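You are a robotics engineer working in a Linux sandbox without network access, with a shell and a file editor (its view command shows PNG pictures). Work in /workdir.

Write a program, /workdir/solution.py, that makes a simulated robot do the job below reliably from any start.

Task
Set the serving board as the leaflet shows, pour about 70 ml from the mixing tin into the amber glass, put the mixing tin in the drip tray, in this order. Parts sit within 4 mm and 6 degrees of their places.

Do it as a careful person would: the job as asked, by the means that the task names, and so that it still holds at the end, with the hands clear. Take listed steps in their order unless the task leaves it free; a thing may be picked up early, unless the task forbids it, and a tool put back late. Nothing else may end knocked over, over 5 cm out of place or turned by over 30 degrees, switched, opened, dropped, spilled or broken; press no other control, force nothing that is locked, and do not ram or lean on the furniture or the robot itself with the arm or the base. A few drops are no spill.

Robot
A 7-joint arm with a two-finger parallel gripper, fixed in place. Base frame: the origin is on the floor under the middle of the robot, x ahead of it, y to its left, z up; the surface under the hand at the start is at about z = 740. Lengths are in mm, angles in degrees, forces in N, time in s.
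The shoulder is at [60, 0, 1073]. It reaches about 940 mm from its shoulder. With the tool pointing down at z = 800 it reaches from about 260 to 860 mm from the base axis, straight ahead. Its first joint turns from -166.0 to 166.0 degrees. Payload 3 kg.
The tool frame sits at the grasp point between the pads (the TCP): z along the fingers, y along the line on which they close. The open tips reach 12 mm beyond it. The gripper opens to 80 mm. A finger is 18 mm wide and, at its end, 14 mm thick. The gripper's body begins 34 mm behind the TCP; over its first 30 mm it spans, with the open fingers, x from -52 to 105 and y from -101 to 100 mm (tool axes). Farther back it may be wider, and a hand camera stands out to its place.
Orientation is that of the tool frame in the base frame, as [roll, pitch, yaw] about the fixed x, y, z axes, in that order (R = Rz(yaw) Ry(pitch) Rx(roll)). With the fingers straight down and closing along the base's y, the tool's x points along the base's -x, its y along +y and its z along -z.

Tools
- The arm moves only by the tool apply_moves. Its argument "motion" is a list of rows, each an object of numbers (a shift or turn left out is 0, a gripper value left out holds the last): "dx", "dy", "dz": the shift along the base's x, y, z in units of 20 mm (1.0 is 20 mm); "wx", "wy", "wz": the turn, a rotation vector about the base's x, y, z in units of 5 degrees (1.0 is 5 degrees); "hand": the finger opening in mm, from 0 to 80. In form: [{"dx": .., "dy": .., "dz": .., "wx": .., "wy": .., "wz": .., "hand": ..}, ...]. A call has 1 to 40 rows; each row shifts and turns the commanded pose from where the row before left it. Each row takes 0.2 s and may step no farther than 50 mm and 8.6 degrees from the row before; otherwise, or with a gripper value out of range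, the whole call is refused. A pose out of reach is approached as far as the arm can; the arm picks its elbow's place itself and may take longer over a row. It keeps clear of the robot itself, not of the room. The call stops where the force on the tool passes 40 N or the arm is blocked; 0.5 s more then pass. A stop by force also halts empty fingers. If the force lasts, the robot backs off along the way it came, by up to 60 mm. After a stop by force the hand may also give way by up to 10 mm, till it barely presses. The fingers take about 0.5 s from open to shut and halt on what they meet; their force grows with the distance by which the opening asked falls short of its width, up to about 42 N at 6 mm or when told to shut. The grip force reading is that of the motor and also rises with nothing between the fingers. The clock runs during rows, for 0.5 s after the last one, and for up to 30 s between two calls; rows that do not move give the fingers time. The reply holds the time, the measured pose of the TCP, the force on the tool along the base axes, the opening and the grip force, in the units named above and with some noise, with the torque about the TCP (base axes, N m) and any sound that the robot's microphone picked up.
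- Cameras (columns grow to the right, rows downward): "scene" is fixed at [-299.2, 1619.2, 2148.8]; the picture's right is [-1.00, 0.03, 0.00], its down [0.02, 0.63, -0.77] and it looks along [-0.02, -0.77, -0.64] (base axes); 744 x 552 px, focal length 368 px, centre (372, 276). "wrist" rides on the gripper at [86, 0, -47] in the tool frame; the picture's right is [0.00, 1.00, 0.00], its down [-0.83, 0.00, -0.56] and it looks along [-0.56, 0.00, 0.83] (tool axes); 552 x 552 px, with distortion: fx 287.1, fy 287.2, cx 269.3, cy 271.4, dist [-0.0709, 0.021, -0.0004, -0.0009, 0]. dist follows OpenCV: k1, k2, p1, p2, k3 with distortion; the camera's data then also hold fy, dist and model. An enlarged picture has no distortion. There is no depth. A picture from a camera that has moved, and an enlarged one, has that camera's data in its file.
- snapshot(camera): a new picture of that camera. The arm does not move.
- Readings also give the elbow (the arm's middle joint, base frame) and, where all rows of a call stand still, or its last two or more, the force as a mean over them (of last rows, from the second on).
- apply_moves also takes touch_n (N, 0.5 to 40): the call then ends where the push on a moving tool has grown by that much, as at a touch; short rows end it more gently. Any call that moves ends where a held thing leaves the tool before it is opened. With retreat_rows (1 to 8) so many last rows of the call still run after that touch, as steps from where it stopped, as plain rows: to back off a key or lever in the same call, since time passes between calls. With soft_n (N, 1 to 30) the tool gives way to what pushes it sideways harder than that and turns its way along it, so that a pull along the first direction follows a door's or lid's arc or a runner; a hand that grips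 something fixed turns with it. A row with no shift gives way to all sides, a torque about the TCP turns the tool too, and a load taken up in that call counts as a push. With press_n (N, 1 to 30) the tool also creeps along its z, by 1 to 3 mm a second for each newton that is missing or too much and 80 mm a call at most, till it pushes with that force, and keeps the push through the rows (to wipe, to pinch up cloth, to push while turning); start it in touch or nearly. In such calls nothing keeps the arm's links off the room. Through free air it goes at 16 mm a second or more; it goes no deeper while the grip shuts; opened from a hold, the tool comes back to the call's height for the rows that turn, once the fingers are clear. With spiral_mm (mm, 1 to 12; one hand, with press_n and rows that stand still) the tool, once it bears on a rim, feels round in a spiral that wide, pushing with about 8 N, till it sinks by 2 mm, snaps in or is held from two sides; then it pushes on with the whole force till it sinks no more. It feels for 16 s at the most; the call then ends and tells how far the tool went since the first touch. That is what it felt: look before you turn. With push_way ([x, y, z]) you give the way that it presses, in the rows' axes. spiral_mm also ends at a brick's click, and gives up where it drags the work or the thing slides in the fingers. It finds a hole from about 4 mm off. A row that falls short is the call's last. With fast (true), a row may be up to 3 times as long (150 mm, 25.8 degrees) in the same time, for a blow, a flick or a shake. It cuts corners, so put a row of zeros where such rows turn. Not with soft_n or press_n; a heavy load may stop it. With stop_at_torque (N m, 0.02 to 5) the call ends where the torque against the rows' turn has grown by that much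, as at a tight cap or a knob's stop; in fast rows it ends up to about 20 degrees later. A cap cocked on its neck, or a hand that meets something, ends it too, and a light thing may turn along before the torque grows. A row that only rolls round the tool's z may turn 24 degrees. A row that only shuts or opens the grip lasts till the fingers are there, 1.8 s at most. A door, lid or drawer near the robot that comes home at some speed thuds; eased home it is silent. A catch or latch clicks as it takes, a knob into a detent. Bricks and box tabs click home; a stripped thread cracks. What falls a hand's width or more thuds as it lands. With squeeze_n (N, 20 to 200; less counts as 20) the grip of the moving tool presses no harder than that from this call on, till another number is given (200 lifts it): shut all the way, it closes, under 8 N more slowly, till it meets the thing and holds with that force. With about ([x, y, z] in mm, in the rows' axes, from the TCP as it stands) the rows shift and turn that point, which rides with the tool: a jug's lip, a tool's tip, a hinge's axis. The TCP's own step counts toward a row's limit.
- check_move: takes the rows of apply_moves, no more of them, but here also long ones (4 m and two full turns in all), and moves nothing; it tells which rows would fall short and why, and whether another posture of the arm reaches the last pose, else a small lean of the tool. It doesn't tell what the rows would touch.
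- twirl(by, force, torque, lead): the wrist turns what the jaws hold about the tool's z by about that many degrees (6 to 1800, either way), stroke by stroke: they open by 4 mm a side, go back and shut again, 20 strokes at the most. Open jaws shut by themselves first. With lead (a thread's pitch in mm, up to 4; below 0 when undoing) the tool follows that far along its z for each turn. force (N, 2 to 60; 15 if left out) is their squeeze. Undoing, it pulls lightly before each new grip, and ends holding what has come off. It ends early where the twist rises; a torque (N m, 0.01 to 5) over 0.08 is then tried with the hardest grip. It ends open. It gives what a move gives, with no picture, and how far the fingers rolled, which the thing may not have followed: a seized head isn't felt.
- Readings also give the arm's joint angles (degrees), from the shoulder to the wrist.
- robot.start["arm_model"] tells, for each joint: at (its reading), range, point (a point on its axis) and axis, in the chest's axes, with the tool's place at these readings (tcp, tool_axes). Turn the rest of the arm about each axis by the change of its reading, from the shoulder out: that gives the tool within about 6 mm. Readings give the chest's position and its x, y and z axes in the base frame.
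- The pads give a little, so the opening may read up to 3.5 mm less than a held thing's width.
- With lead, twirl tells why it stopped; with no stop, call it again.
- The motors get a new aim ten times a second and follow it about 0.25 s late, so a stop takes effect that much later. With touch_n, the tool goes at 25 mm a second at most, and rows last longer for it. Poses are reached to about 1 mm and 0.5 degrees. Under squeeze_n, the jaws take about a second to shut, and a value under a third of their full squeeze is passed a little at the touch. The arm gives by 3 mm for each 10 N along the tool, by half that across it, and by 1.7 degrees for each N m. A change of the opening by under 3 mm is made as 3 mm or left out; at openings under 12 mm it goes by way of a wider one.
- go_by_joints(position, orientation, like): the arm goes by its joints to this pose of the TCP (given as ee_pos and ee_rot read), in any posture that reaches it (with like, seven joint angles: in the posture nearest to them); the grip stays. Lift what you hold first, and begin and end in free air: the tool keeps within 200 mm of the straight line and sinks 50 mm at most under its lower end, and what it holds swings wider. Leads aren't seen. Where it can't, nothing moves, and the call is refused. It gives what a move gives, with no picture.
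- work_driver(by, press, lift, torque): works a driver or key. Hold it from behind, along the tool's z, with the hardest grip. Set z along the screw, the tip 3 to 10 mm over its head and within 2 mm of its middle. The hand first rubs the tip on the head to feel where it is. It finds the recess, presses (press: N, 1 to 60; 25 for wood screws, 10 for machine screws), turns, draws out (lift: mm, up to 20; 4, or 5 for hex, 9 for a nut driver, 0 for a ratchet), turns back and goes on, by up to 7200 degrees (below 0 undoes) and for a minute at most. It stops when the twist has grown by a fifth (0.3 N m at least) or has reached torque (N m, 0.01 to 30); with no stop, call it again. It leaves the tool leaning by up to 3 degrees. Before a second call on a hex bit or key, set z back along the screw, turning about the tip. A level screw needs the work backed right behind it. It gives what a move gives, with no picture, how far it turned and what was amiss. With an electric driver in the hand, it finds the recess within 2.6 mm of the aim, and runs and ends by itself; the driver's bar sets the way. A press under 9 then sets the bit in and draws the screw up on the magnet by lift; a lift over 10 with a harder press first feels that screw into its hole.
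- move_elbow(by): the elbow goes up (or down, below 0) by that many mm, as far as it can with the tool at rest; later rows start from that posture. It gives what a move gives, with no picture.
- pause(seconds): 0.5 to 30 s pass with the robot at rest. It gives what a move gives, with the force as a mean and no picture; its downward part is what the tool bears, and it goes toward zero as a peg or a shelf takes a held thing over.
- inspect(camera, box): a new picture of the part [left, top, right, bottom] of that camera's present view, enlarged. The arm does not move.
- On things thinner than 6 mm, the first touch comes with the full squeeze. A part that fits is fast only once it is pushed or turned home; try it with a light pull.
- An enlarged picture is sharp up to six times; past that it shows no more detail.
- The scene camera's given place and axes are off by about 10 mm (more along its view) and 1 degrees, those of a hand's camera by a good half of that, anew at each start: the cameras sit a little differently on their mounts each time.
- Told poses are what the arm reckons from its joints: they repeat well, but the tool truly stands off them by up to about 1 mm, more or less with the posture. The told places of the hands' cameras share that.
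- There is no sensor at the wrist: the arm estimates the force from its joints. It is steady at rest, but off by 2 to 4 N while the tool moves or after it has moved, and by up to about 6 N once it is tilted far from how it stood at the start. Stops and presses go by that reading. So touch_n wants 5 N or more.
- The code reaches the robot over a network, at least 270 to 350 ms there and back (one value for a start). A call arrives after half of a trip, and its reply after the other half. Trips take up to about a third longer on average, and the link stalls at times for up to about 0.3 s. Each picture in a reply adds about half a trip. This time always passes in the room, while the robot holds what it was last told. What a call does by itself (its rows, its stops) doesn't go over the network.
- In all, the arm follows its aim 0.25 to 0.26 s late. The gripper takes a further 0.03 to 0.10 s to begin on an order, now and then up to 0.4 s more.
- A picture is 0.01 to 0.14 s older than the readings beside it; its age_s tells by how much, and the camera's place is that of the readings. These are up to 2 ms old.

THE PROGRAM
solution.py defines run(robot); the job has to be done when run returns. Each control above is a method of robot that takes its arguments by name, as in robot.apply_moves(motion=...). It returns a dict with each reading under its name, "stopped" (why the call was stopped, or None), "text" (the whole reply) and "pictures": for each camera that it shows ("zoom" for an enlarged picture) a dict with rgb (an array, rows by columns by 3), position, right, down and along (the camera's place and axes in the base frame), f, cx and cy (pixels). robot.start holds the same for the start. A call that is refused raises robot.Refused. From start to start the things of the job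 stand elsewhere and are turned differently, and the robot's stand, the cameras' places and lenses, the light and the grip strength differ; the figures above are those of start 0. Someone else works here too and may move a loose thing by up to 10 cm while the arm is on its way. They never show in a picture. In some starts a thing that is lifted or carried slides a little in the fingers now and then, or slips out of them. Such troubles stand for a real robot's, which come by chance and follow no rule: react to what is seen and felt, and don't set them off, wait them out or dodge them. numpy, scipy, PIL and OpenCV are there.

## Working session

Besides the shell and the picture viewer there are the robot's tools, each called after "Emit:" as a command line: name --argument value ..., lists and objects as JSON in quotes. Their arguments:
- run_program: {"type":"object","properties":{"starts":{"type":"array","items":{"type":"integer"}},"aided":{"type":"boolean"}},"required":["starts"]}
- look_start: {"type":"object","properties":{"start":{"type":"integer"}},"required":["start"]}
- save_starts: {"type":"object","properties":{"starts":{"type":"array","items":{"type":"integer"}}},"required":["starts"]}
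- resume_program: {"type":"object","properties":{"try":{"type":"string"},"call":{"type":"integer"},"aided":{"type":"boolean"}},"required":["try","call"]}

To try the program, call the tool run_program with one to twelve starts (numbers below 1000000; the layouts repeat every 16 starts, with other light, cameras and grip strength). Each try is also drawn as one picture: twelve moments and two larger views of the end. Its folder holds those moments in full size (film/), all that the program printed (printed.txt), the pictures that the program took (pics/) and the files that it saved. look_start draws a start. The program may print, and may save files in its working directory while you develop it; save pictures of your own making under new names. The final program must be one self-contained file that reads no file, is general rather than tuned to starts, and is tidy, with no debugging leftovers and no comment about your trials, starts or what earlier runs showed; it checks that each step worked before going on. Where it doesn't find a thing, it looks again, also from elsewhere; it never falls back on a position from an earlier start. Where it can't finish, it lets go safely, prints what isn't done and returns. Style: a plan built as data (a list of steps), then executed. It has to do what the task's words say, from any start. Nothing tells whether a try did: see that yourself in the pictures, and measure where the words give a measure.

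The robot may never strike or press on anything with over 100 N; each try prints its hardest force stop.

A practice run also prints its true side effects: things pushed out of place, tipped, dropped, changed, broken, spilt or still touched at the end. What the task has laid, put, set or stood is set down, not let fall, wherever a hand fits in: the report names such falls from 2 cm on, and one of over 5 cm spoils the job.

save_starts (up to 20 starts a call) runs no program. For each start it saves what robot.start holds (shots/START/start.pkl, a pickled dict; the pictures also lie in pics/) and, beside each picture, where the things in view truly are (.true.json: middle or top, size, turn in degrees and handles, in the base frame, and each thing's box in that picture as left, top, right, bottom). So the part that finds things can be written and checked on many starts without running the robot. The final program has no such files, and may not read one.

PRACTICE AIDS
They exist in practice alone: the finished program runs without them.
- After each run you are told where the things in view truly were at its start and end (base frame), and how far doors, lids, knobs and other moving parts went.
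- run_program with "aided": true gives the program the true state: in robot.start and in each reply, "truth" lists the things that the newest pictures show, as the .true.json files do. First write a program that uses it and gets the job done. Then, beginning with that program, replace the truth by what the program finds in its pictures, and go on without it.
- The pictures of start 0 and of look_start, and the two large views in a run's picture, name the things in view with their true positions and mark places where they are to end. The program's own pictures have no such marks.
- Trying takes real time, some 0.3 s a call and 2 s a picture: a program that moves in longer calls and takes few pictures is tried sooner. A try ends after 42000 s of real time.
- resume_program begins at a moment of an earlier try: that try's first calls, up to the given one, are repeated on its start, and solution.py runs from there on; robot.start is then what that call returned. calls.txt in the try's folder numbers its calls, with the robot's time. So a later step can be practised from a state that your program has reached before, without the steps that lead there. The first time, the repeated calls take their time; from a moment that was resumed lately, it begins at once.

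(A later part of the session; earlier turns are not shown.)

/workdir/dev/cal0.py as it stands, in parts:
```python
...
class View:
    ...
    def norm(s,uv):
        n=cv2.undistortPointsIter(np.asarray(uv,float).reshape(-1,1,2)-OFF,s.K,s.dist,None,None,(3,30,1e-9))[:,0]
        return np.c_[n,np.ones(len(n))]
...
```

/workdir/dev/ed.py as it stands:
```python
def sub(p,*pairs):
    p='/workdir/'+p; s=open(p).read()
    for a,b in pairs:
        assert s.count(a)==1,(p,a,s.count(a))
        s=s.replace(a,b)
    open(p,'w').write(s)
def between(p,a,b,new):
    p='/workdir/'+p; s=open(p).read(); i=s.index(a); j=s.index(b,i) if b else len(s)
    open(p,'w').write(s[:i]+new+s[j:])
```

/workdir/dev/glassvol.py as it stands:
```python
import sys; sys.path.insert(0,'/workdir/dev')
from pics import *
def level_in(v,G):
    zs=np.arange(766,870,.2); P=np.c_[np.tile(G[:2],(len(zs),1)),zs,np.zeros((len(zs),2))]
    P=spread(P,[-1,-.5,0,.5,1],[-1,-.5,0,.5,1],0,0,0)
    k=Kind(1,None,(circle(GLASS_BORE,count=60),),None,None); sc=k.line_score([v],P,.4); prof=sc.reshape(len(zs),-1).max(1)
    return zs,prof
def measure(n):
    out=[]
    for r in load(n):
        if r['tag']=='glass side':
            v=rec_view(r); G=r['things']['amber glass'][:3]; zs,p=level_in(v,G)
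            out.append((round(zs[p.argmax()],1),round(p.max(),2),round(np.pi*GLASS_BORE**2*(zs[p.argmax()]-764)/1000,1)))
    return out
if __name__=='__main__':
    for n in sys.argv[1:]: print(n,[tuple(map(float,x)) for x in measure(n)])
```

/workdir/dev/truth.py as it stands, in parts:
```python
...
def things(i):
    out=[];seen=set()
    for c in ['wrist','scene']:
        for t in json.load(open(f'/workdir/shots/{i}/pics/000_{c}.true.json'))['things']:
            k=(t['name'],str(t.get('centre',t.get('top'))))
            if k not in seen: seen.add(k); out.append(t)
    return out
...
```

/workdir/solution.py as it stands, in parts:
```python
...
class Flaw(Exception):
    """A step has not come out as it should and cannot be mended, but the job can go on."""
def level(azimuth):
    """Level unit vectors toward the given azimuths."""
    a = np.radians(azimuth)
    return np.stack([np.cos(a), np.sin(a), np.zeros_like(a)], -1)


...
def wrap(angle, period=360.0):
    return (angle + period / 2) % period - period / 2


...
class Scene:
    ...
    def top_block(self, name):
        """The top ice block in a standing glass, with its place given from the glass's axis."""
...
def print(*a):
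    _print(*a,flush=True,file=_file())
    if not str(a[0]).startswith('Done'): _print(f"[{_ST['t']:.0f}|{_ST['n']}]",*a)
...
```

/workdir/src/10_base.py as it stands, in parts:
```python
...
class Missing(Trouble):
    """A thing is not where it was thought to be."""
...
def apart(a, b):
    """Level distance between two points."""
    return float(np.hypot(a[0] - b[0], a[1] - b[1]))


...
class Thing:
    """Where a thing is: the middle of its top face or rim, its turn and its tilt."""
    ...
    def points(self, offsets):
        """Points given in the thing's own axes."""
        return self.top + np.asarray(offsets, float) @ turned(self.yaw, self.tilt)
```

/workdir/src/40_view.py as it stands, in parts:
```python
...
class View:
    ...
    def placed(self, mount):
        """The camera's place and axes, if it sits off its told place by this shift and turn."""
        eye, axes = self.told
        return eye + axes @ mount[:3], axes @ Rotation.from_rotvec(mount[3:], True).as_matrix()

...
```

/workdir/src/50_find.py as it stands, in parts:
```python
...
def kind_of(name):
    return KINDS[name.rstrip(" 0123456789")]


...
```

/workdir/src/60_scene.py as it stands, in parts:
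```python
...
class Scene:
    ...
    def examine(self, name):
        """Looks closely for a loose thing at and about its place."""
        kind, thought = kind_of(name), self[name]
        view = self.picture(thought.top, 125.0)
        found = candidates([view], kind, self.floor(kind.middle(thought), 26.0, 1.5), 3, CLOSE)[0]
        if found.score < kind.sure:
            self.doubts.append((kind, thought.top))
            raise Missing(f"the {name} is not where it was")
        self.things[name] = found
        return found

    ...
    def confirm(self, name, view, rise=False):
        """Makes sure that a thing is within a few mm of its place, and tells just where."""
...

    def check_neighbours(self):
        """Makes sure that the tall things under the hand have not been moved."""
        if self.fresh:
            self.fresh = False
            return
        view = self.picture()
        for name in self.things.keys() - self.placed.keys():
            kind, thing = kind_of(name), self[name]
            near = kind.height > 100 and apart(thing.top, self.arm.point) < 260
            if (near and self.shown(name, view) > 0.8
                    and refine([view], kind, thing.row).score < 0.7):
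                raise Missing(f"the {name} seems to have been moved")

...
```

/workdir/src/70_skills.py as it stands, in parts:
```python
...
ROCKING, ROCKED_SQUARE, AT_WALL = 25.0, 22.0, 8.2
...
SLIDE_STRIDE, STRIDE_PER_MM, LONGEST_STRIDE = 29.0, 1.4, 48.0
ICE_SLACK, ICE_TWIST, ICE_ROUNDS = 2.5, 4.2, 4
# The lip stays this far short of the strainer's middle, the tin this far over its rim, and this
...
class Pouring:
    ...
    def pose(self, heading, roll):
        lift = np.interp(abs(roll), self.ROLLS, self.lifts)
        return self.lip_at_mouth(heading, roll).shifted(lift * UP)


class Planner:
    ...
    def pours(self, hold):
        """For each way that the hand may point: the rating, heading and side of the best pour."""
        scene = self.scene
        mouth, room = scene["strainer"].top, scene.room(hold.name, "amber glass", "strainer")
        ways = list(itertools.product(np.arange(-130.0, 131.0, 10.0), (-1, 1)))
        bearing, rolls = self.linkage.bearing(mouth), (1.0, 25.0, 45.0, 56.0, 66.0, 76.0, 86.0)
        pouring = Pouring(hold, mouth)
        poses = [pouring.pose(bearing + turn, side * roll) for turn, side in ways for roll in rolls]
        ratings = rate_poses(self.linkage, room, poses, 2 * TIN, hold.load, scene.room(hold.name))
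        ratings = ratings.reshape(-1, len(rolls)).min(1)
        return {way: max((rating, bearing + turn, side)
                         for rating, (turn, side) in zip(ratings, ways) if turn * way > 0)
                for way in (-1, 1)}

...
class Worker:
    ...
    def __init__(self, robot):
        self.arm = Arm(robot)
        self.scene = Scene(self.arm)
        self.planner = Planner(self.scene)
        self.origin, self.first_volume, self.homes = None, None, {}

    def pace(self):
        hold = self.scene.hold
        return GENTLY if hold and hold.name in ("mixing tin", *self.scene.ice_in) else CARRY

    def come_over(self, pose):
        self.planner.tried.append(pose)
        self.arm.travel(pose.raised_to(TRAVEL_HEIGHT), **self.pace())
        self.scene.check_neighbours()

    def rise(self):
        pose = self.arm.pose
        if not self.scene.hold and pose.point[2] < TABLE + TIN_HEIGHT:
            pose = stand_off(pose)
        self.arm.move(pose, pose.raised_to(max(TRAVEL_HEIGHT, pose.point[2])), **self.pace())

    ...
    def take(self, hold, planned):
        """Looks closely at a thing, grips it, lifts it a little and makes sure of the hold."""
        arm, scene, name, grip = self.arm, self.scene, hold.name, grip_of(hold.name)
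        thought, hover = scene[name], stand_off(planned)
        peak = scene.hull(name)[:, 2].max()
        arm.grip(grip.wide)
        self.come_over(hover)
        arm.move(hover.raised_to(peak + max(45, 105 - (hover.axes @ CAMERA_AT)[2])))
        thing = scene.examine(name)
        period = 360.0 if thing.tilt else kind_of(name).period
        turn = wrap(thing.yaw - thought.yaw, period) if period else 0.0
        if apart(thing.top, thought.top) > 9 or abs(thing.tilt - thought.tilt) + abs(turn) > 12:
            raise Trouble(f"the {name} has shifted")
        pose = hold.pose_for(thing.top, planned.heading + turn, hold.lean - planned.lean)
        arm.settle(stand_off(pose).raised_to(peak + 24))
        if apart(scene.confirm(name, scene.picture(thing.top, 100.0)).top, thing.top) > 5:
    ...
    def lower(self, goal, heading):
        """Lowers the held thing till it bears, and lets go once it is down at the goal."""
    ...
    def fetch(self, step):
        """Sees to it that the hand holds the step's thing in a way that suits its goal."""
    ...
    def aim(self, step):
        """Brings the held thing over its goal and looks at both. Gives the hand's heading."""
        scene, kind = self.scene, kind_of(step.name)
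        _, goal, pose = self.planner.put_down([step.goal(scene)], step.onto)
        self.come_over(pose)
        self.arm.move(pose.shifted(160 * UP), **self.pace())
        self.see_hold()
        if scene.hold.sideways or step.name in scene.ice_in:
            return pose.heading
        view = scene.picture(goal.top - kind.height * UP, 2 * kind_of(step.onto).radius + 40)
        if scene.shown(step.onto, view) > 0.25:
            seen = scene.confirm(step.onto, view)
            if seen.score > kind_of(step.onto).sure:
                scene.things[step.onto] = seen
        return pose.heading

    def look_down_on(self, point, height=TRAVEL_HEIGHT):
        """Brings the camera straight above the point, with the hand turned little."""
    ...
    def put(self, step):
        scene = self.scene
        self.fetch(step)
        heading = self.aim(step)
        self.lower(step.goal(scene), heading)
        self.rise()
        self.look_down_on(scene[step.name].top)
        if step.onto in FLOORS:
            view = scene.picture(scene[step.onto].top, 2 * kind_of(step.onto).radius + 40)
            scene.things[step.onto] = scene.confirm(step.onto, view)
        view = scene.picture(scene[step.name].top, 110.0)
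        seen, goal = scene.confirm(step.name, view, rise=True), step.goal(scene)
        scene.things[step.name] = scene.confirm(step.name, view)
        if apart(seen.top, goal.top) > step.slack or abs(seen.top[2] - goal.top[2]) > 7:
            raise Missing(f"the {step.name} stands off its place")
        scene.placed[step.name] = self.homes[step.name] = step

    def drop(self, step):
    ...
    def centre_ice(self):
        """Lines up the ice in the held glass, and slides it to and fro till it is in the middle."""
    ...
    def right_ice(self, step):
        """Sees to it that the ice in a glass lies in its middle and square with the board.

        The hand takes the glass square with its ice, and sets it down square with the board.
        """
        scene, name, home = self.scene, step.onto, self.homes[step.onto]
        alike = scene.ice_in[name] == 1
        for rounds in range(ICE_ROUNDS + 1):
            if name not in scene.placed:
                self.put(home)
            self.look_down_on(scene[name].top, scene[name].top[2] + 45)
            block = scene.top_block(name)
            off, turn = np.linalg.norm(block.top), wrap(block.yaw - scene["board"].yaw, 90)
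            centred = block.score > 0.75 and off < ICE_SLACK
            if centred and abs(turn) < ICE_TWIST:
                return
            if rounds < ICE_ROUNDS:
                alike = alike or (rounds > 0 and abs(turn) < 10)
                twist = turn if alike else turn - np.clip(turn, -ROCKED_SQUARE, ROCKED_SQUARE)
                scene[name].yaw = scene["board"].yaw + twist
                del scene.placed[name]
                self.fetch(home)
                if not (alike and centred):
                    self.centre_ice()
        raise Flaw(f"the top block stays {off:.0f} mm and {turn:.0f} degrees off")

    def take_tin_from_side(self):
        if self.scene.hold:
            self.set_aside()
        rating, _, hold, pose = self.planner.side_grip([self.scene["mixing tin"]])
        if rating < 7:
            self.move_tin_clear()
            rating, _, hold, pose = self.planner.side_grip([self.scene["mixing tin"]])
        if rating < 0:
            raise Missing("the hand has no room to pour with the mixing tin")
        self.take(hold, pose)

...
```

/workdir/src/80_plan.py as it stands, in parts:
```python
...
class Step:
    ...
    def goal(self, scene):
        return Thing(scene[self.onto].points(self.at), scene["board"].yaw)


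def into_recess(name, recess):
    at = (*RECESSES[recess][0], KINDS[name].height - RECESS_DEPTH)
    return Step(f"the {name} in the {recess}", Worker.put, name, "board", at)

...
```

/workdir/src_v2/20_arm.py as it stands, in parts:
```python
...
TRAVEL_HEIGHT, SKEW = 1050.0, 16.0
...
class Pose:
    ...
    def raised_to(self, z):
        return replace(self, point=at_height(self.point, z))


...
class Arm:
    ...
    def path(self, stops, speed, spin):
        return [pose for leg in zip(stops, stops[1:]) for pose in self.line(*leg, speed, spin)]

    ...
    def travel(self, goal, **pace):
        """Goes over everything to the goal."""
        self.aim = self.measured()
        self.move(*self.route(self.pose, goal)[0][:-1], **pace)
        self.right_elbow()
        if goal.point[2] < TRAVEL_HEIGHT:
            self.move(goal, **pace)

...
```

```bash
cd /workdir && python - <<'E'
import sys; sys.path.insert(0,'dev')
from ed import *
sub('src/60_scene.py',
('''        """Looks closely for a loose thing at and about its place."""
        kind, thought = kind_of(name), self[name]
''','''        """Looks closely for a thing that is about to be taken, at and about its place."""
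        kind, thought = kind_of(name), self[name]
        self.placed.pop(name, None)
'''),
('''    def check_neighbours(self):
        """Makes sure that the tall things under the hand have not been moved."""''','''    def check_neighbours(self, wanted):
        """Makes sure that the tall things about the wanted one have not been moved."""'''),
("for name in self.things.keys() - self.placed.keys():\n            kind, thing","for name in self.things.keys() - self.placed.keys() - {wanted}:\n            kind, thing"))
sub('src/70_skills.py',
('''    def come_over(self, pose):
        self.planner.tried.append(pose)
        self.arm.travel(pose.raised_to(TRAVEL_HEIGHT), **self.pace())
        self.scene.check_neighbours()
''','''    def come_over(self, name, pose):
        self.planner.tried.append(pose)
        self.arm.travel(pose.raised_to(TRAVEL_HEIGHT), **self.pace())
        self.scene.check_neighbours(name)
'''),
("        self.come_over(hover)\n","        self.come_over(name, hover)\n"),
("        self.come_over(pose)\n","        self.come_over(step.onto, pose)\n"),
('''        scene = self.scene
        self.fetch(step)
        heading = self.aim(step)
        self.lower(step.goal(scene), heading)
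        self.rise()
        self.look_down_on''','''        """Sets a thing at its goal, unless it is there already, and checks it from above."""
        scene = self.scene
        if scene.hold or not step.met_by(scene[step.name], scene):
            self.fetch(step)
            heading = self.aim(step)
            self.lower(step.goal(scene), heading)
            self.rise()
        self.look_down_on'''),
('''        seen, goal = scene.confirm(step.name, view, rise=True), step.goal(scene)
        scene.things[step.name] = scene.confirm(step.name, view)
        if apart(seen.top, goal.top) > step.slack or abs(seen.top[2] - goal.top[2]) > 7:
            raise Missing(f"the {step.name} stands off its place")
        scene.placed[step.name] = self.homes[step.name] = step
''','''        if not step.met_by(scene.confirm(step.name, view, rise=True), scene):
            raise Missing(f"the {step.name} stands off its place")
        scene.things[step.name] = scene.confirm(step.name, view)
        scene.placed[step.name] = self.homes[step.name] = step
        self.planner.tried.clear()
'''),
('''            if name not in scene.placed:
                self.put(home)
            self.look_down_on''','''            if name not in scene.placed:
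                self.put(home)
            self.look_down_on'''),
('''                del scene.placed[name]
''',''))
sub('src/80_plan.py',
('''        return Thing(scene[self.onto].points(self.at), scene["board"].yaw)
''','''        return Thing(scene[self.onto].points(self.at), scene["board"].yaw)

    def met_by(self, thing, scene):
        goal = self.goal(scene)
        return apart(thing.top, goal.top) < self.slack and abs(thing.top[2] - goal.top[2]) < 7.5
'''))
E
grep -n "come_over\|check_neighbours" src/*.py dev/hooks.py
```

```text
src/60_scene.py:286:    def check_neighbours(self, wanted):
src/70_skills.py:217:    def come_over(self, name, pose):
src/70_skills.py:220:        self.scene.check_neighbours(name)
src/70_skills.py:252:        self.come_over(name, hover)
src/70_skills.py:362:        self.come_over(step.onto, pose)
dev/hooks.py:53:_wrap(Scene,'check_neighbours')
```

```bash
cd /workdir && python - <<'E'
import sys; sys.path.insert(0,'dev')
from ed import *
sub('src/70_skills.py',("self.come_over(step.onto, pose)","self.come_over(step.name, pose)"),
("ICE_SLACK, ICE_TWIST, ICE_ROUNDS = 2.5, 4.2, 4","ICE_SLACK, ICE_TWIST, MENDINGS = 2.5, 4.2, 5"),
("self.origin, self.first_volume, self.homes = None, None, {}","self.origin, self.first_volume, self.homes, self.mended = None, None, {}, []"))
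between('src/70_skills.py','''        alike = scene.ice_in[name] == 1''','''    def take_tin_from_side''','''        alike = scene.ice_in[name] == 1
        for rounds in itertools.count():
            if name not in scene.placed:
                self.put(home)
            self.look_down_on(scene[name].top, scene[name].top[2] + 45)
            block = scene.top_block(name)
            off, turn = np.linalg.norm(block.top), wrap(block.yaw - scene["board"].yaw, 90)
            centred = block.score > 0.75 and off < ICE_SLACK
            if centred and abs(turn) < ICE_TWIST:
                return
            if self.mended.count(step) == MENDINGS:
                raise Flaw(f"the top block stays {off:.0f} mm and {turn:.0f} degrees off")
            self.mended.append(step)
            alike = alike or (rounds > 0 and abs(turn) < 10)
            twist = turn if alike else turn - np.clip(turn, -ROCKED_SQUARE, ROCKED_SQUARE)
            scene[name].yaw = scene["board"].yaw + twist
            self.fetch(home)
            if not (alike and centred):
                self.centre_ice()

''')
E
dev/mk.sh; awk 'length>100' solution.py; cd dev; python surv3.py | tail -22; cat > chk.py <<'E'
"""Per-start verdict from a hooks trace: last ice listing per glass and the glass level."""
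import sys,re,glob
from glassvol import measure
for d in sorted(glob.glob(f'/workdir/runs/{sys.argv[1]}_*')):
    n=d.split('/')[-1]; L=open(d+'/trace.txt').read().split('\n'); out=[]
    for i,l in enumerate(L):
        if l.startswith('Done: a square stack of 3'):
            cs=eval(L[i-1].split('] ice ')[1]); out.append('%d cubes off %.1f yaw %d'%(len(cs),max((c[0][0]**2+c[0][1]**2)**.5 for c in cs),max(abs(c[1]) for c in cs)))
    print(n,out,[l for l in L if l.startswith(('Poured','Not done'))],[float(m[2]) for m in measure(n)],'rocks',sum('] rock' in l for l in L),'takes',sum('] take' in l for l in L))
E
python chk.py 043
```

```text
1875 solution.py
039_start7 [-0.    0.02] 18s  1.06
012_start20 [0. 0.] 19s drip tray off 5 s1.00 tilt 0/0 
010_start30 [-0.04 -0.04] 18s  0.9
030_start46 [ 0.01 -0.  ] 16s  0.89
040_start49 [0.02 0.03] 18s drip tray off 4 s1.24 tilt 0/0 
040_start55 [0.08 0.07] 18s  1.07
041_start64 [0.03 0.05] 17s  0.76
041_start71 [-0.    0.02] 17s  1.04
041_start78 [-0.07 -0.06] 17s  0.91
041_start87 [-0.    0.01] 17s drip tray off 4 s1.04 tilt 0/0 1.05
041_start94 [0.01 0.03] 17s  0.91
amber glass [0.96 0.97 0.99 1.16]
board [1.01 1.04 1.06 1.32]
drip tray [0.98 0.99 1.   1.32]
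ice [0.48 0.52 0.52 0.73]
ice tray [1.08 1.08 1.1  1.25]
lime [1.15 1.17 1.19 1.42]
mixing tin [1.   1.   1.01 1.23]
soda glass [0.78 0.78 0.8  1.06]
strainer [1.1  1.1  1.1  1.29]
strainer rest [0.99 1.03 1.04 1.35]
toppled [0.76 0.84 0.89 1.07]
043_start113 ['3 cubes off 2.0 yaw 3', '3 cubes off 1.0 yaw 1'] ['Poured 73 ml.'] [120.9, 116.7, 120.1] rocks 5 takes 16
043_start120 ['3 cubes off 1.0 yaw 1', '3 cubes off 1.4 yaw 4'] ['Poured 75 ml.'] [119.7, 115.9] rocks 3 takes 15
043_start121 ['3 cubes off 1.0 yaw 1', '3 cubes off 1.4 yaw 3'] ['Poured 70 ml.'] [114.2, 113.8, 113.4] rocks 2 takes 16
043_start122 ['3 cubes off 1.4 yaw 2'] ['Not done: a square stack of 3 in the soda glass; the lime in the small recess; the strainer on the amber glass; 70 ml in the amber glass; the mixing tin in the drip tray.'] [146.9, 95.7, 4.2] rocks 2 takes 18
043_start123 ['3 cubes off 2.2 yaw 2', '3 cubes off 1.4 yaw 0'] ['Poured 72 ml.'] [118.0, 119.7, 116.3] rocks 1 takes 14
043_start124 ['3 cubes off 1.0 yaw 0', '3 cubes off 2.2 yaw 3'] ['Poured 71 ml.'] [115.9, 116.7, 117.1] rocks 2 takes 15
043_start125 ['3 cubes off 2.3 yaw 1', '3 cubes off 1.4 yaw 1'] ['Poured 70 ml.', 'Not done: the mixing tin in the drip tray.'] [113.4, 108.3, 112.5] rocks 1 takes 14
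043_start127 ['3 cubes off 2.8 yaw 3', '3 cubes off 1.0 yaw 3'] ['Poured 68 ml.'] [111.3, 110.8, 107.5] rocks 7 takes 19
```

```bash
cd /workdir; wc -l solution.py; python -c "import ast;ast.parse(open('solution.py').read());print('ok')"
```

```text
1875 solution.py
ok
```

```bash
cd /workdir; sed -n 1,520p solution.py
```

```text
"""Sets the serving board, pours a measure from the mixing tin and puts the tin in the drip tray.

Lengths are in mm, angles in degrees and volumes in ml, all in the robot's base frame.
"""
import contextlib
import copy
import itertools
from dataclasses import dataclass, replace

import cv2
import numpy as np
from scipy.ndimage import gaussian_filter
from scipy.optimize import brentq, least_squares
from scipy.spatial.transform import Rotation

# ---------------------------------------------------------------------------------------------
# The parts
# ---------------------------------------------------------------------------------------------

TABLE = 740.0
BOARD_SIZE, BOARD_HEIGHT, RECESS_DEPTH = (260.0, 105.0), 24.0, 12.0
RECESSES = {"end recess": ((-80.0, 10.0), 29.8),
            "middle recess": ((20.0, 10.0), 29.8),
            "small recess": ((93.0, 10.0), 22.9)}
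LABEL_AT, LABEL_SIZE = (20.0, -37.5), (40.0, 14.0)
ICE_TRAY_SIZE, ICE_TRAY_HEIGHT = (125.0, 185.0), 9.0
DRIP_TRAY_SIZE, DRIP_TRAY_HEIGHT = (110.0, 110.0), 12.0
TRAY_FLOOR = 4.0
ICE, ICE_ROUNDING = 29.0, 2.5
# Round things are given by their radii and heights.
GLASS, GLASS_BORE, GLASS_HEIGHT, GLASS_FLOOR = 28.9, 25.85, 140.0, 12.0
TIN, TIN_FOOT, TIN_HEIGHT = 27.9, 24.0, 125.0
TIN_BORE, TIN_FOOT_BORE, TIN_DEPTH = 26.8, 22.8, 123.0
LIME, LIME_HEIGHT = 26.0, 23.5
STRAINER, STRAINER_HEIGHT, STRAINER_BAND = 29.1, 45.0, 14.5
REST, REST_BORE, REST_HEIGHT = 30.7, 26.0, 38.7

UP = np.array([0.0, 0.0, 1.0])


class Trouble(Exception):
    """A step cannot be carried on as planned."""


class Missing(Trouble):
    """A thing is not where it was thought to be."""


class Flaw(Exception):
    """A step has not come out as it should and cannot be mended, but the job can go on."""


def level(azimuth):
    """Level unit vectors toward the given azimuths."""
    a = np.radians(azimuth)
    return np.stack([np.cos(a), np.sin(a), np.zeros_like(a)], -1)


def azimuth_of(vector):
    vector = np.asarray(vector)
    return np.degrees(np.arctan2(vector[..., 1], vector[..., 0]))


def wrap(angle, period=360.0):
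    return (angle + period / 2) % period - period / 2


def apart(a, b):
    """Level distance between two points."""
    return float(np.hypot(a[0] - b[0], a[1] - b[1]))


def at_height(point, z):
    return np.array([point[0], point[1], z], float)


def turned(yaw, tilt):
    """The axes of things that are turned by `yaw` and tilted that way by `tilt`."""
    yaw, tilt = np.broadcast_arrays(np.asarray(yaw, float), np.radians(tilt))
    ahead, cos, sin = level(yaw), np.cos(tilt)[..., None], np.sin(tilt)[..., None]
    return np.stack([ahead * cos - UP * sin, level(yaw + 90), ahead * sin + UP * cos], -2)


@dataclass
class Thing:
    """Where a thing is: the middle of its top face or rim, its turn and its tilt."""
    top: np.ndarray
    yaw: float = 0.0
    tilt: float = 0.0
    score: float = 0.0

    @property
    def row(self):
        return np.r_[self.top, self.yaw, self.tilt]

    def points(self, offsets):
        """Points given in the thing's own axes."""
        return self.top + np.asarray(offsets, float) @ turned(self.yaw, self.tilt)
# ---------------------------------------------------------------------------------------------
# The arm
# ---------------------------------------------------------------------------------------------

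TIP, PAD_HALF_WIDTH = 12.0, 9.0
TRAVEL_HEIGHT, SKEW = 1050.0, 16.0
CAMERA_AT, CAMERA_LEAN = np.array([85.6, 0.1, -46.7]), 34.2
CAMERA_AXES = Rotation.from_euler("zy", [90.0, -CAMERA_LEAN], degrees=True).as_matrix()
MAST, MAST_BERTH = np.array([-150.0, 180.0]), 150.0
# Balls that hold the forearm: their places from the wrist along its two axes, and their radii.
FOREARM = np.array([(0, 0, 70), (-70, 0, 70), (-140, 0, 70), (-210, 10, 75), (-290, 0, 80),
                    (-380, 0, 80), (0, 80, 64), (-70, 85, 58), (-140, 75, 58)], float)


def tool_axes(heading, lean, roll=0.0):
    """Tool frames. From pointing down with the camera toward `heading`, the tool leans that way
    by `lean`, and then tips to one side, and a little forward, by `roll`."""
    heading, lean, roll = np.broadcast_arrays(heading, lean, roll)
    skew = SKEW * np.sign(roll.ravel())
    tipped = Rotation.from_euler("ZXZ", np.c_[heading.ravel() + skew, roll.ravel(), -skew], True)
    turns = tipped * Rotation.from_euler("Y", -lean.reshape(-1, 1), True)
    return turns.as_matrix().reshape(heading.shape + (3, 3)) * [1, -1, -1]


@dataclass
class Pose:
    point: np.ndarray
    heading: float
    lean: float
    roll: float = 0.0

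    @property
    def axes(self):
        return tool_axes(self.heading, self.lean, self.roll)

    def shifted(self, by):
        return replace(self, point=self.point + by)

    def raised_to(self, z):
        return replace(self, point=at_height(self.point, z))


def pose_of(point, axes):
    roll = np.degrees(np.arcsin(np.clip(-axes[2, 1] / np.cos(np.radians(SKEW)), -1, 1)))
    heading = azimuth_of(axes[:, 1]) - azimuth_of(tool_axes(0.0, 0.0, roll)[:, 1])
    ahead, _, down = axes[:, 2] @ tool_axes(heading, 0.0, roll)
    return Pose(point, heading, np.degrees(np.arctan2(ahead, down)), roll)


def columns_of(poses):
    return map(np.array, zip(*((p.point, p.heading, p.lean, p.roll) for p in poses)))


class Linkage:
    """The arm's joints, to tell beforehand how easily poses are reached."""

    def __init__(self, start):
        model = start["arm_model"]
        chest, turn = np.array(start["chest position"]), np.array(start["chest axes"])
        self.zero, self.range = np.array(model["at"]), np.array(model["range"])
        self.points = chest + np.array(model["point"]) @ turn
        self.axes = np.array(model["axis"]) @ turn
        self.axes /= np.linalg.norm(self.axes, axis=1, keepdims=True)
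        self.tcp = chest + np.array(model["tcp"]) @ turn
        self.tool = (np.array(model["tool_axes"]) @ turn).T
        self.shoulder = self.points[0]

    def bearing(self, point):
        return azimuth_of(point - self.shoulder)

    def unwound(self, point, heading):
        """The heading as a number on the stretch that the last joint can turn through."""
        middle = self.bearing(point) + 180 - self.range[6].mean()
        return middle + wrap(heading - middle)

    def forward(self, angles):
        turn, shift = np.tile(np.eye(3), (len(angles), 1, 1)), np.zeros((len(angles), 3))
        points, axes = [], []
        for point, axis, change in zip(self.points, self.axes, np.radians(angles - self.zero).T):
            points.append(turn @ point + shift)
            axes.append(turn @ axis)
            turn = turn @ Rotation.from_rotvec(change[:, None] * axis).as_matrix()
            shift = points[-1] - turn @ point
        return turn @ self.tcp + shift, turn @ self.tool, np.stack(points, 1), np.stack(axes, 1)

    def at_reach(self, points, reach):
        """The points, brought to the given level distance from the shoulder."""
        outward = (points - self.shoulder) * [1, 1, 0]
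        return points - outward + reach * level(azimuth_of(outward))

    def solve(self, points, headings, leans, rolls=0.0):
        """For each pose: the degrees left before a stop or a stretch, points of the forearm, and
        the joint angles."""
        bearing, near = self.bearing(points), self.at_reach(points, 550.0)
        angles = np.tile([0.0, 15.0, 0.0, 105.0, 0.0, 60.0, 0.0], (len(points), 1))
        angles[:, 0], angles[:, 6] = bearing, bearing + 180 - self.unwound(points, headings)
        for count in range(-2, 20):
            first, second = np.clip([count / 8, count / 6 - 1], 0, 1)
            goal = tool_axes(headings, first * leans, second * rolls)
            tcp, tool, joints, axes = self.forward(angles)
            twist = Rotation.from_matrix(goal @ tool.transpose(0, 2, 1)).as_rotvec()
            error = np.hstack([near + second * (points - near) - tcp, 300 * twist])
            jacobian = np.concatenate([np.cross(axes, tcp[:, None] - joints), 300 * axes], 2)
            jacobian[:, 2] *= 0.3
            normal = jacobian.transpose(0, 2, 1) @ jacobian + 400 * np.eye(6)
            step = np.degrees(jacobian @ np.linalg.solve(normal, error[..., None]))[..., 0]
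            step[:, 2] *= 0.3
            angles += step / np.maximum(1, abs(step).max(1, keepdims=True) / 25)
            angles[:, 3] = np.maximum(angles[:, 3], 33)
        forearm = joints[:, 4, None] + FOREARM[:, :2] @ axes[:, 4:6]
        from_mast = np.linalg.norm(forearm[..., :2] - MAST, axis=2).min(1) - MAST_BERTH
        to_stops = np.minimum(angles - self.range[:, 0], self.range[:, 1] - angles).min(1)
        ease = np.min([to_stops, angles[:, 3] - 36, angles[:, 5], from_mast / 2], 0)
        return np.where(np.linalg.norm(error, axis=1) < 3, ease, -90), forearm, angles

    def ease(self, poses):
        """The least ease of reach among the poses."""
        return self.solve(*columns_of(poses))[0].min()


class Arm:
    """Moves the tool along straight, eased lines and keeps the latest readings."""

    def __init__(self, robot):
        self.robot, self.linkage, self.reading = robot, Linkage(robot.start), robot.start
        self.aim = self.measured()

    def measured(self):
        turn = Rotation.from_euler("xyz", self.reading["ee_rot"], degrees=True)
        return np.array(self.reading["ee_pos"], float), turn.as_matrix()

    @property
    def pose(self):
        return pose_of(*self.aim)

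    @property
    def point(self):
        return self.measured()[0]

    @property
    def opening(self):
        return self.reading["opening"]

    def line(self, start, goal, speed, spin):
        turn = self.linkage.unwound(goal.point, goal.heading)
        turn -= self.linkage.unwound(start.point, start.heading)
        way, tip, roll = goal.point - start.point, goal.lean - start.lean, goal.roll - start.roll
        seconds = max(np.linalg.norm(way) / speed, np.linalg.norm([turn, tip, roll]) / spin)
        count = max(1, int(np.ceil(seconds * 5 * np.pi / 2)))
        shares = (1 - np.cos(np.pi * np.arange(1, count + 1) / count)) / 2
        return [Pose(start.point + s * way, start.heading + s * turn, start.lean + s * tip,
                     start.roll + s * roll) for s in shares]

    def follow(self, poses, **options):
        """Runs through the poses, one row each. Returns why it stopped early, or None."""
        for first in range(0, len(poses), 40):
            rows, (point, axes) = [], self.aim
            for pose in poses[first:first + 40]:
                turn = Rotation.from_matrix(pose.axes @ axes.T).as_rotvec(degrees=True)
                values = np.r_[(pose.point - point) / 20, turn / 5].tolist()
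                rows.append(dict(zip(("dx", "dy", "dz", "wx", "wy", "wz"), values)))
                point, axes = pose.point, pose.axes
            self.reading = self.robot.apply_moves(motion=rows, **options)
            self.aim = point, axes
            if self.reading["stopped"] or np.linalg.norm(self.point - point) > 5:
                self.aim = self.measured()
                return self.reading["stopped"] or "the arm fell short"
        return None

    def path(self, stops, speed, spin):
        return [pose for leg in zip(stops, stops[1:]) for pose in self.line(*leg, speed, spin)]

    def move(self, *goals, speed=230.0, spin=40.0):
        """Moves through free air, by way of each of the goals."""
        self.run(self.path([self.pose, *goals], speed, spin))

    def run(self, poses):
        stopped = self.follow(poses)
        if stopped:
            raise Trouble(f"a move ended early ({stopped})")

    def route(self, start, goal):
        """Stops for going up, across and down to the goal, so that the hand turns where it has
        room to. Gives the ease of reach along them too."""
        start, end = (p.raised_to(max(TRAVEL_HEIGHT, p.point[2])) for p in (start, goal))
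        wanted = min(12.0, self.linkage.ease([start, end]) - 3)
        routes = [[]]
        for reach in (600.0, 520.0):
            first, last = (replace(p, point=self.linkage.at_reach(p.point, reach))
                           for p in (start, end))
            upright = [replace(p, lean=min(start.lean, goal.lean, key=abs)) for p in (first, last)]
            routes += [[first, last], [*upright, last], [first, *upright]]
        eases = []
        for stops in routes:
            eases.append(self.linkage.ease(self.path([start, *stops, end], 400.0, 70.0)))
            if eases[-1] >= wanted:
                break
        return [start, *routes[int(np.argmax(eases))], end, goal], max(eases)

    def travel(self, goal, **pace):
        """Goes over everything to the goal."""
        self.aim = self.measured()
        self.move(*self.route(self.pose, goal)[0][:-1], **pace)
        self.right_elbow()
        if goal.point[2] < TRAVEL_HEIGHT:
            self.move(goal, **pace)

    def right_elbow(self):
        """Brings the elbow back up where it has strayed to the side."""
        (ease,), _, (angles,) = self.linkage.solve(*columns_of([self.pose]))
        if ease > 0 and abs(self.reading["joint angles"][2] - angles[2]) > 20:
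            point, axes = self.aim
            turn = Rotation.from_matrix(axes).as_euler("xyz", degrees=True)
            with contextlib.suppress(self.robot.Refused):
                self.reading = self.robot.go_by_joints(
                    position=point.tolist(), orientation=turn.tolist(), like=angles.tolist())

    def settle(self, goal):
        """Takes out what the arm lags behind its aim."""
        self.move(goal)
        for _ in range(2):
            miss = goal.point - self.point
            if np.hypot(*miss[:2]) < 0.35:
                break
            self.follow([self.pose.shifted(miss)])

    def feel_to(self, goal, step=4.0):
        """Goes straight to the goal's point. Tells whether it touched something on the way."""
        here, way = self.pose, goal.point - self.pose.point
        shares = np.linspace(0, 1, 2 + int(np.linalg.norm(way) / step))[1:]
        return self.follow([here.shifted(s * way) for s in shares], touch_n=6.0) is not None

    def feel_down(self, z, step=4.0):
        return self.feel_to(self.pose.raised_to(z), step)

    def press_down(self, force, spiral, seconds=1.0):
        rows = [{"dz": 0.0}] * int(seconds * 5)
        self.reading = self.robot.apply_moves(motion=rows, press_n=force, spiral_mm=spiral,
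                                              push_way=[0.0, 0.0, -1.0])
        self.aim = self.measured()

    def grip(self, opening, **options):
        self.reading = self.robot.apply_moves(motion=[{"hand": float(opening)}], **options)

    def pinch(self, opening):
        """Shuts the fingers on a soft thing, a little further each time, till they press it."""
        for asked in opening - 0.6 * np.arange(4):
            self.grip(asked + 5)
            self.grip(asked)
            self.wait(0.5)
            if self.reading["gripper_force"] > 1.5:
                break

    def wait(self, seconds):
        self.reading = self.robot.pause(seconds=seconds)


# ---------------------------------------------------------------------------------------------
# Room for the hand
# ---------------------------------------------------------------------------------------------

def box_skin(xs, ys, zs, pitch=14.0):
    """Points over the surface of a box."""
    ticks = [np.linspace(a, b, int(np.ceil((b - a) / pitch)) + 1) for a, b in (xs, ys, zs)]
    grid = np.stack(np.meshgrid(*ticks), -1).reshape(-1, 3)
    return grid[((grid == grid.min(0)) | (grid == grid.max(0))).any(1)]


HAND_SKIN = np.vstack([box_skin((-22, 22), (-103, 103), (-60, -34)),
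                       box_skin((-27, 27), (-104, 104), (-111, -70), 28.0),
                       box_skin((-53, -30), (-17, 17), (-84, -47)),
                       box_skin((79, 108), (-14, 14), (-85, -52)),
                       box_skin((30, 79), (-6, 6), (-98, -72), 26.0),
                       box_skin((-38, 38), (-90, -44), (-150, -113), 26.0)])


def finger_skin(opening):
    half = opening / 2
    one = np.vstack([box_skin((-9, 9), (half, half + 15), (-6, TIP), 9.0),
                     box_skin((-11, 11), (half + 10, half + 27), (-34, -18))])
    return np.vstack([one, one * [1, -1, 1]])


def hand_bodies(opening):
    """The parts of the hand that its camera sees, as convex bodies."""
    half = opening / 2
    pad = box_skin((-10, 10), (half - 1, half + 16), (-7, TIP + 1))
    link = np.vstack([box_skin((-10, 10), (half + 6, half + 18), (-8, 4)),
                      box_skin((-12, 12), (half + 14, half + 34), (-36, -30))])
    root = box_skin((-12, 12), (half + 2, half + 30), (-36, -26))
    fingers = [part * [1, side, 1] for part in (pad, link, root) for side in (1, -1)]
    return fingers + [box_skin((-22, 22), (-104, 104), (-60, -33), 60.0)]


class HeightMap:
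    """How high the table is built over, on a level grid."""
    CELL, HALF = 2.0, 620.0

    def __init__(self, middle):
        self.corner, self.size = np.array(middle[:2]) - self.HALF, int(2 * self.HALF / self.CELL)
        self.heights = np.zeros((self.size, self.size), np.float32)

    def cells(self, points):
        cells = np.rint((np.asarray(points)[..., :2] - self.corner) / self.CELL)
        return np.clip(cells, 0, self.size - 1).astype(np.int32)

    def points(self):
        x, y = np.meshgrid(*(start + self.CELL * np.arange(self.size) for start in self.corner))
        return np.stack([x, y, np.full_like(x, TABLE)], -1)

    def covered(self, outline):
        mask = np.zeros(self.heights.shape, np.uint8)
        return cv2.fillConvexPoly(mask, cv2.convexHull(self.cells(outline)), 1) > 0

    def distance_to(self, mask):
        cells = cv2.distanceTransform((~mask).astype(np.uint8), cv2.DIST_L2, 5)
        return np.minimum(cells, self.size) * self.CELL

    def build(self, mask, z):
        self.heights = np.where(mask, np.maximum(self.heights, z), self.heights)

    def clearance(self, points):
        """The distance from each point to the nearest thing on the table; below zero inside."""
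        cells = self.cells(points)
        index, nearest = cells[..., 1] * self.size + cells[..., 0], np.float32(200.0)
        z = points[..., 2].astype(np.float32)
        for top in np.unique(self.heights)[1:]:
            built, above = self.heights >= top, z - top
            beside = (self.distance_to(built) - self.distance_to(~built)).flat[index]
            outside = np.hypot(np.maximum(beside, 0), np.maximum(above, 0))
            nearest = np.minimum(nearest, outside + np.minimum(np.maximum(beside, above), 0))
        return nearest


def rate_poses(linkage, room, poses, opening, load=np.zeros((0, 3)), arm_room=None):
    """Rates poses that are come to from above, by free room and by ease of reach.

    The rating is below zero where a pose is unfit. `load` holds points of a thing in the hand,
    and `arm_room` takes the place of `room` for all that is behind the hand.
    """
    points, *angles = columns_of(poses)
    ease, forearm, _ = linkage.solve(points, *angles)
    lifted = np.c_[points[:, :2], np.maximum(points[:, 2], TRAVEL_HEIGHT)]
    ease = np.minimum(ease, linkage.solve(lifted, *angles[:2])[0])
    axes = tool_axes(*angles).transpose(0, 2, 1)
    skin = points[:, None] + np.vstack([HAND_SKIN, load, finger_skin(opening)]) @ axes
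    wrist = points[:, None] + np.outer([-140, -180, -220, -260], UP) @ axes
    links = (arm_room or room).clearance(np.concatenate([wrist, forearm], 1))
    free = np.min([room.clearance(skin).min(1), (links - [*[50] * 4, *FOREARM[:, 2]]).min(1),
                   skin[:, :len(HAND_SKIN), 2].min(1) - TABLE - DRIP_TRAY_HEIGHT], 0)
    rating = np.minimum(free - 2, 1.5 * (ease - 2))
    return np.minimum(rating, 14) + 0.15 * np.clip(rating - 14, 0, 40)

# ---------------------------------------------------------------------------------------------
# Pictures
# ---------------------------------------------------------------------------------------------

class View:
    """A picture from the hand's camera, freed of distortion.

    `hiding` holds the corners of convex bodies that ride with the hand and block the view, and
    `cast` is what the light and the camera add to every hue.
    """

    def __init__(self, picture, hiding, mount, cast=(0.0, 0.0)):
        told = np.array([[picture["f"], 0, picture["cx"] - 0.5],
                         [0, picture.get("fy", picture["f"]), picture["cy"] - 0.5], [0, 0, 1]])
        self.f, self.centre, self.rgb = float(picture["f"]), told[:2, 2], picture["rgb"]
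        if "dist" in picture:
            ideal = told.copy()
            ideal[1, 1] = self.f
            maps = cv2.initUndistortRectifyMap(told, np.array(picture["dist"]), None, ideal,
                                               self.rgb.shape[1::-1], cv2.CV_32FC1)
            self.rgb = cv2.remap(self.rgb, *maps, cv2.INTER_CUBIC, None, cv2.BORDER_REPLICATE)
        axes = np.array([picture["right"], picture["down"], picture["along"]]).T
        self.told = np.array(picture["position"], float), Rotation.from_matrix(axes).as_matrix()
        self.hiding, self.cast, self.fields = hiding, cast, {}
        self.logs = np.log(self.rgb.astype(np.float32) + 12)
        soft = cv2.GaussianBlur(self.logs, (0, 0), 1.0)
        self.hue = soft[..., :2] - soft[..., 1:]
        self.remount(mount)

    def placed(self, mount):
        """The camera's place and axes, if it sits off its told place by this shift and turn."""
        eye, axes = self.told
        return eye + axes @ mount[:3], axes @ Rotation.from_rotvec(mount[3:], True).as_matrix()

    def remount(self, mount):
        self.mount, (self.eye, self.axes) = mount, self.placed(mount)
        clear = np.zeros(self.rgb.shape[:2], np.uint8)
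        clear[3:-3, 3:-3] = 1
        for corners in self.hiding:
            cv2.fillConvexPoly(clear, cv2.convexHull(self.pixels(corners).astype(np.int32)), 0)
        self.clear = cv2.erode(clear, np.ones((5, 5), np.uint8)).astype(np.float32)

    def hidden_by(self, bodies):
        view = copy.copy(self)
        view.hiding = bodies
        view.remount(self.mount)
        return view

    def local(self, points):
        return (points - self.eye).astype(np.float32) @ self.axes.astype(np.float32)

    def pixels(self, points):
        local = self.local(points)
        return local[..., :2] * (self.f / np.maximum(local[..., 2:], 5)) + self.centre

    def rays(self, pixels):
        return np.c_[(pixels - self.centre) / self.f, np.ones(len(pixels))]

    @staticmethod
    def sample(layer, pixels):
        """What a layer of the picture holds at these pixels, and zero outside it."""
        flat = pixels.reshape(-1, 2).astype(np.float32)
        rows = np.resize(flat, (len(flat) // 1024 + 1, 1024, 2))
        values = cv2.remap(layer, rows, None, cv2.INTER_LINEAR).reshape(-1, *layer.shape[2:])
        return values[:len(flat)].reshape(pixels.shape[:-1] + layer.shape[2:])

    def edges(self, blur):
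        """How plainly an edge runs through each pixel, as a vector at twice its normal's angle."""
        blur = max(0.8, 2 ** (round(2 * np.log2(blur)) / 2))
```

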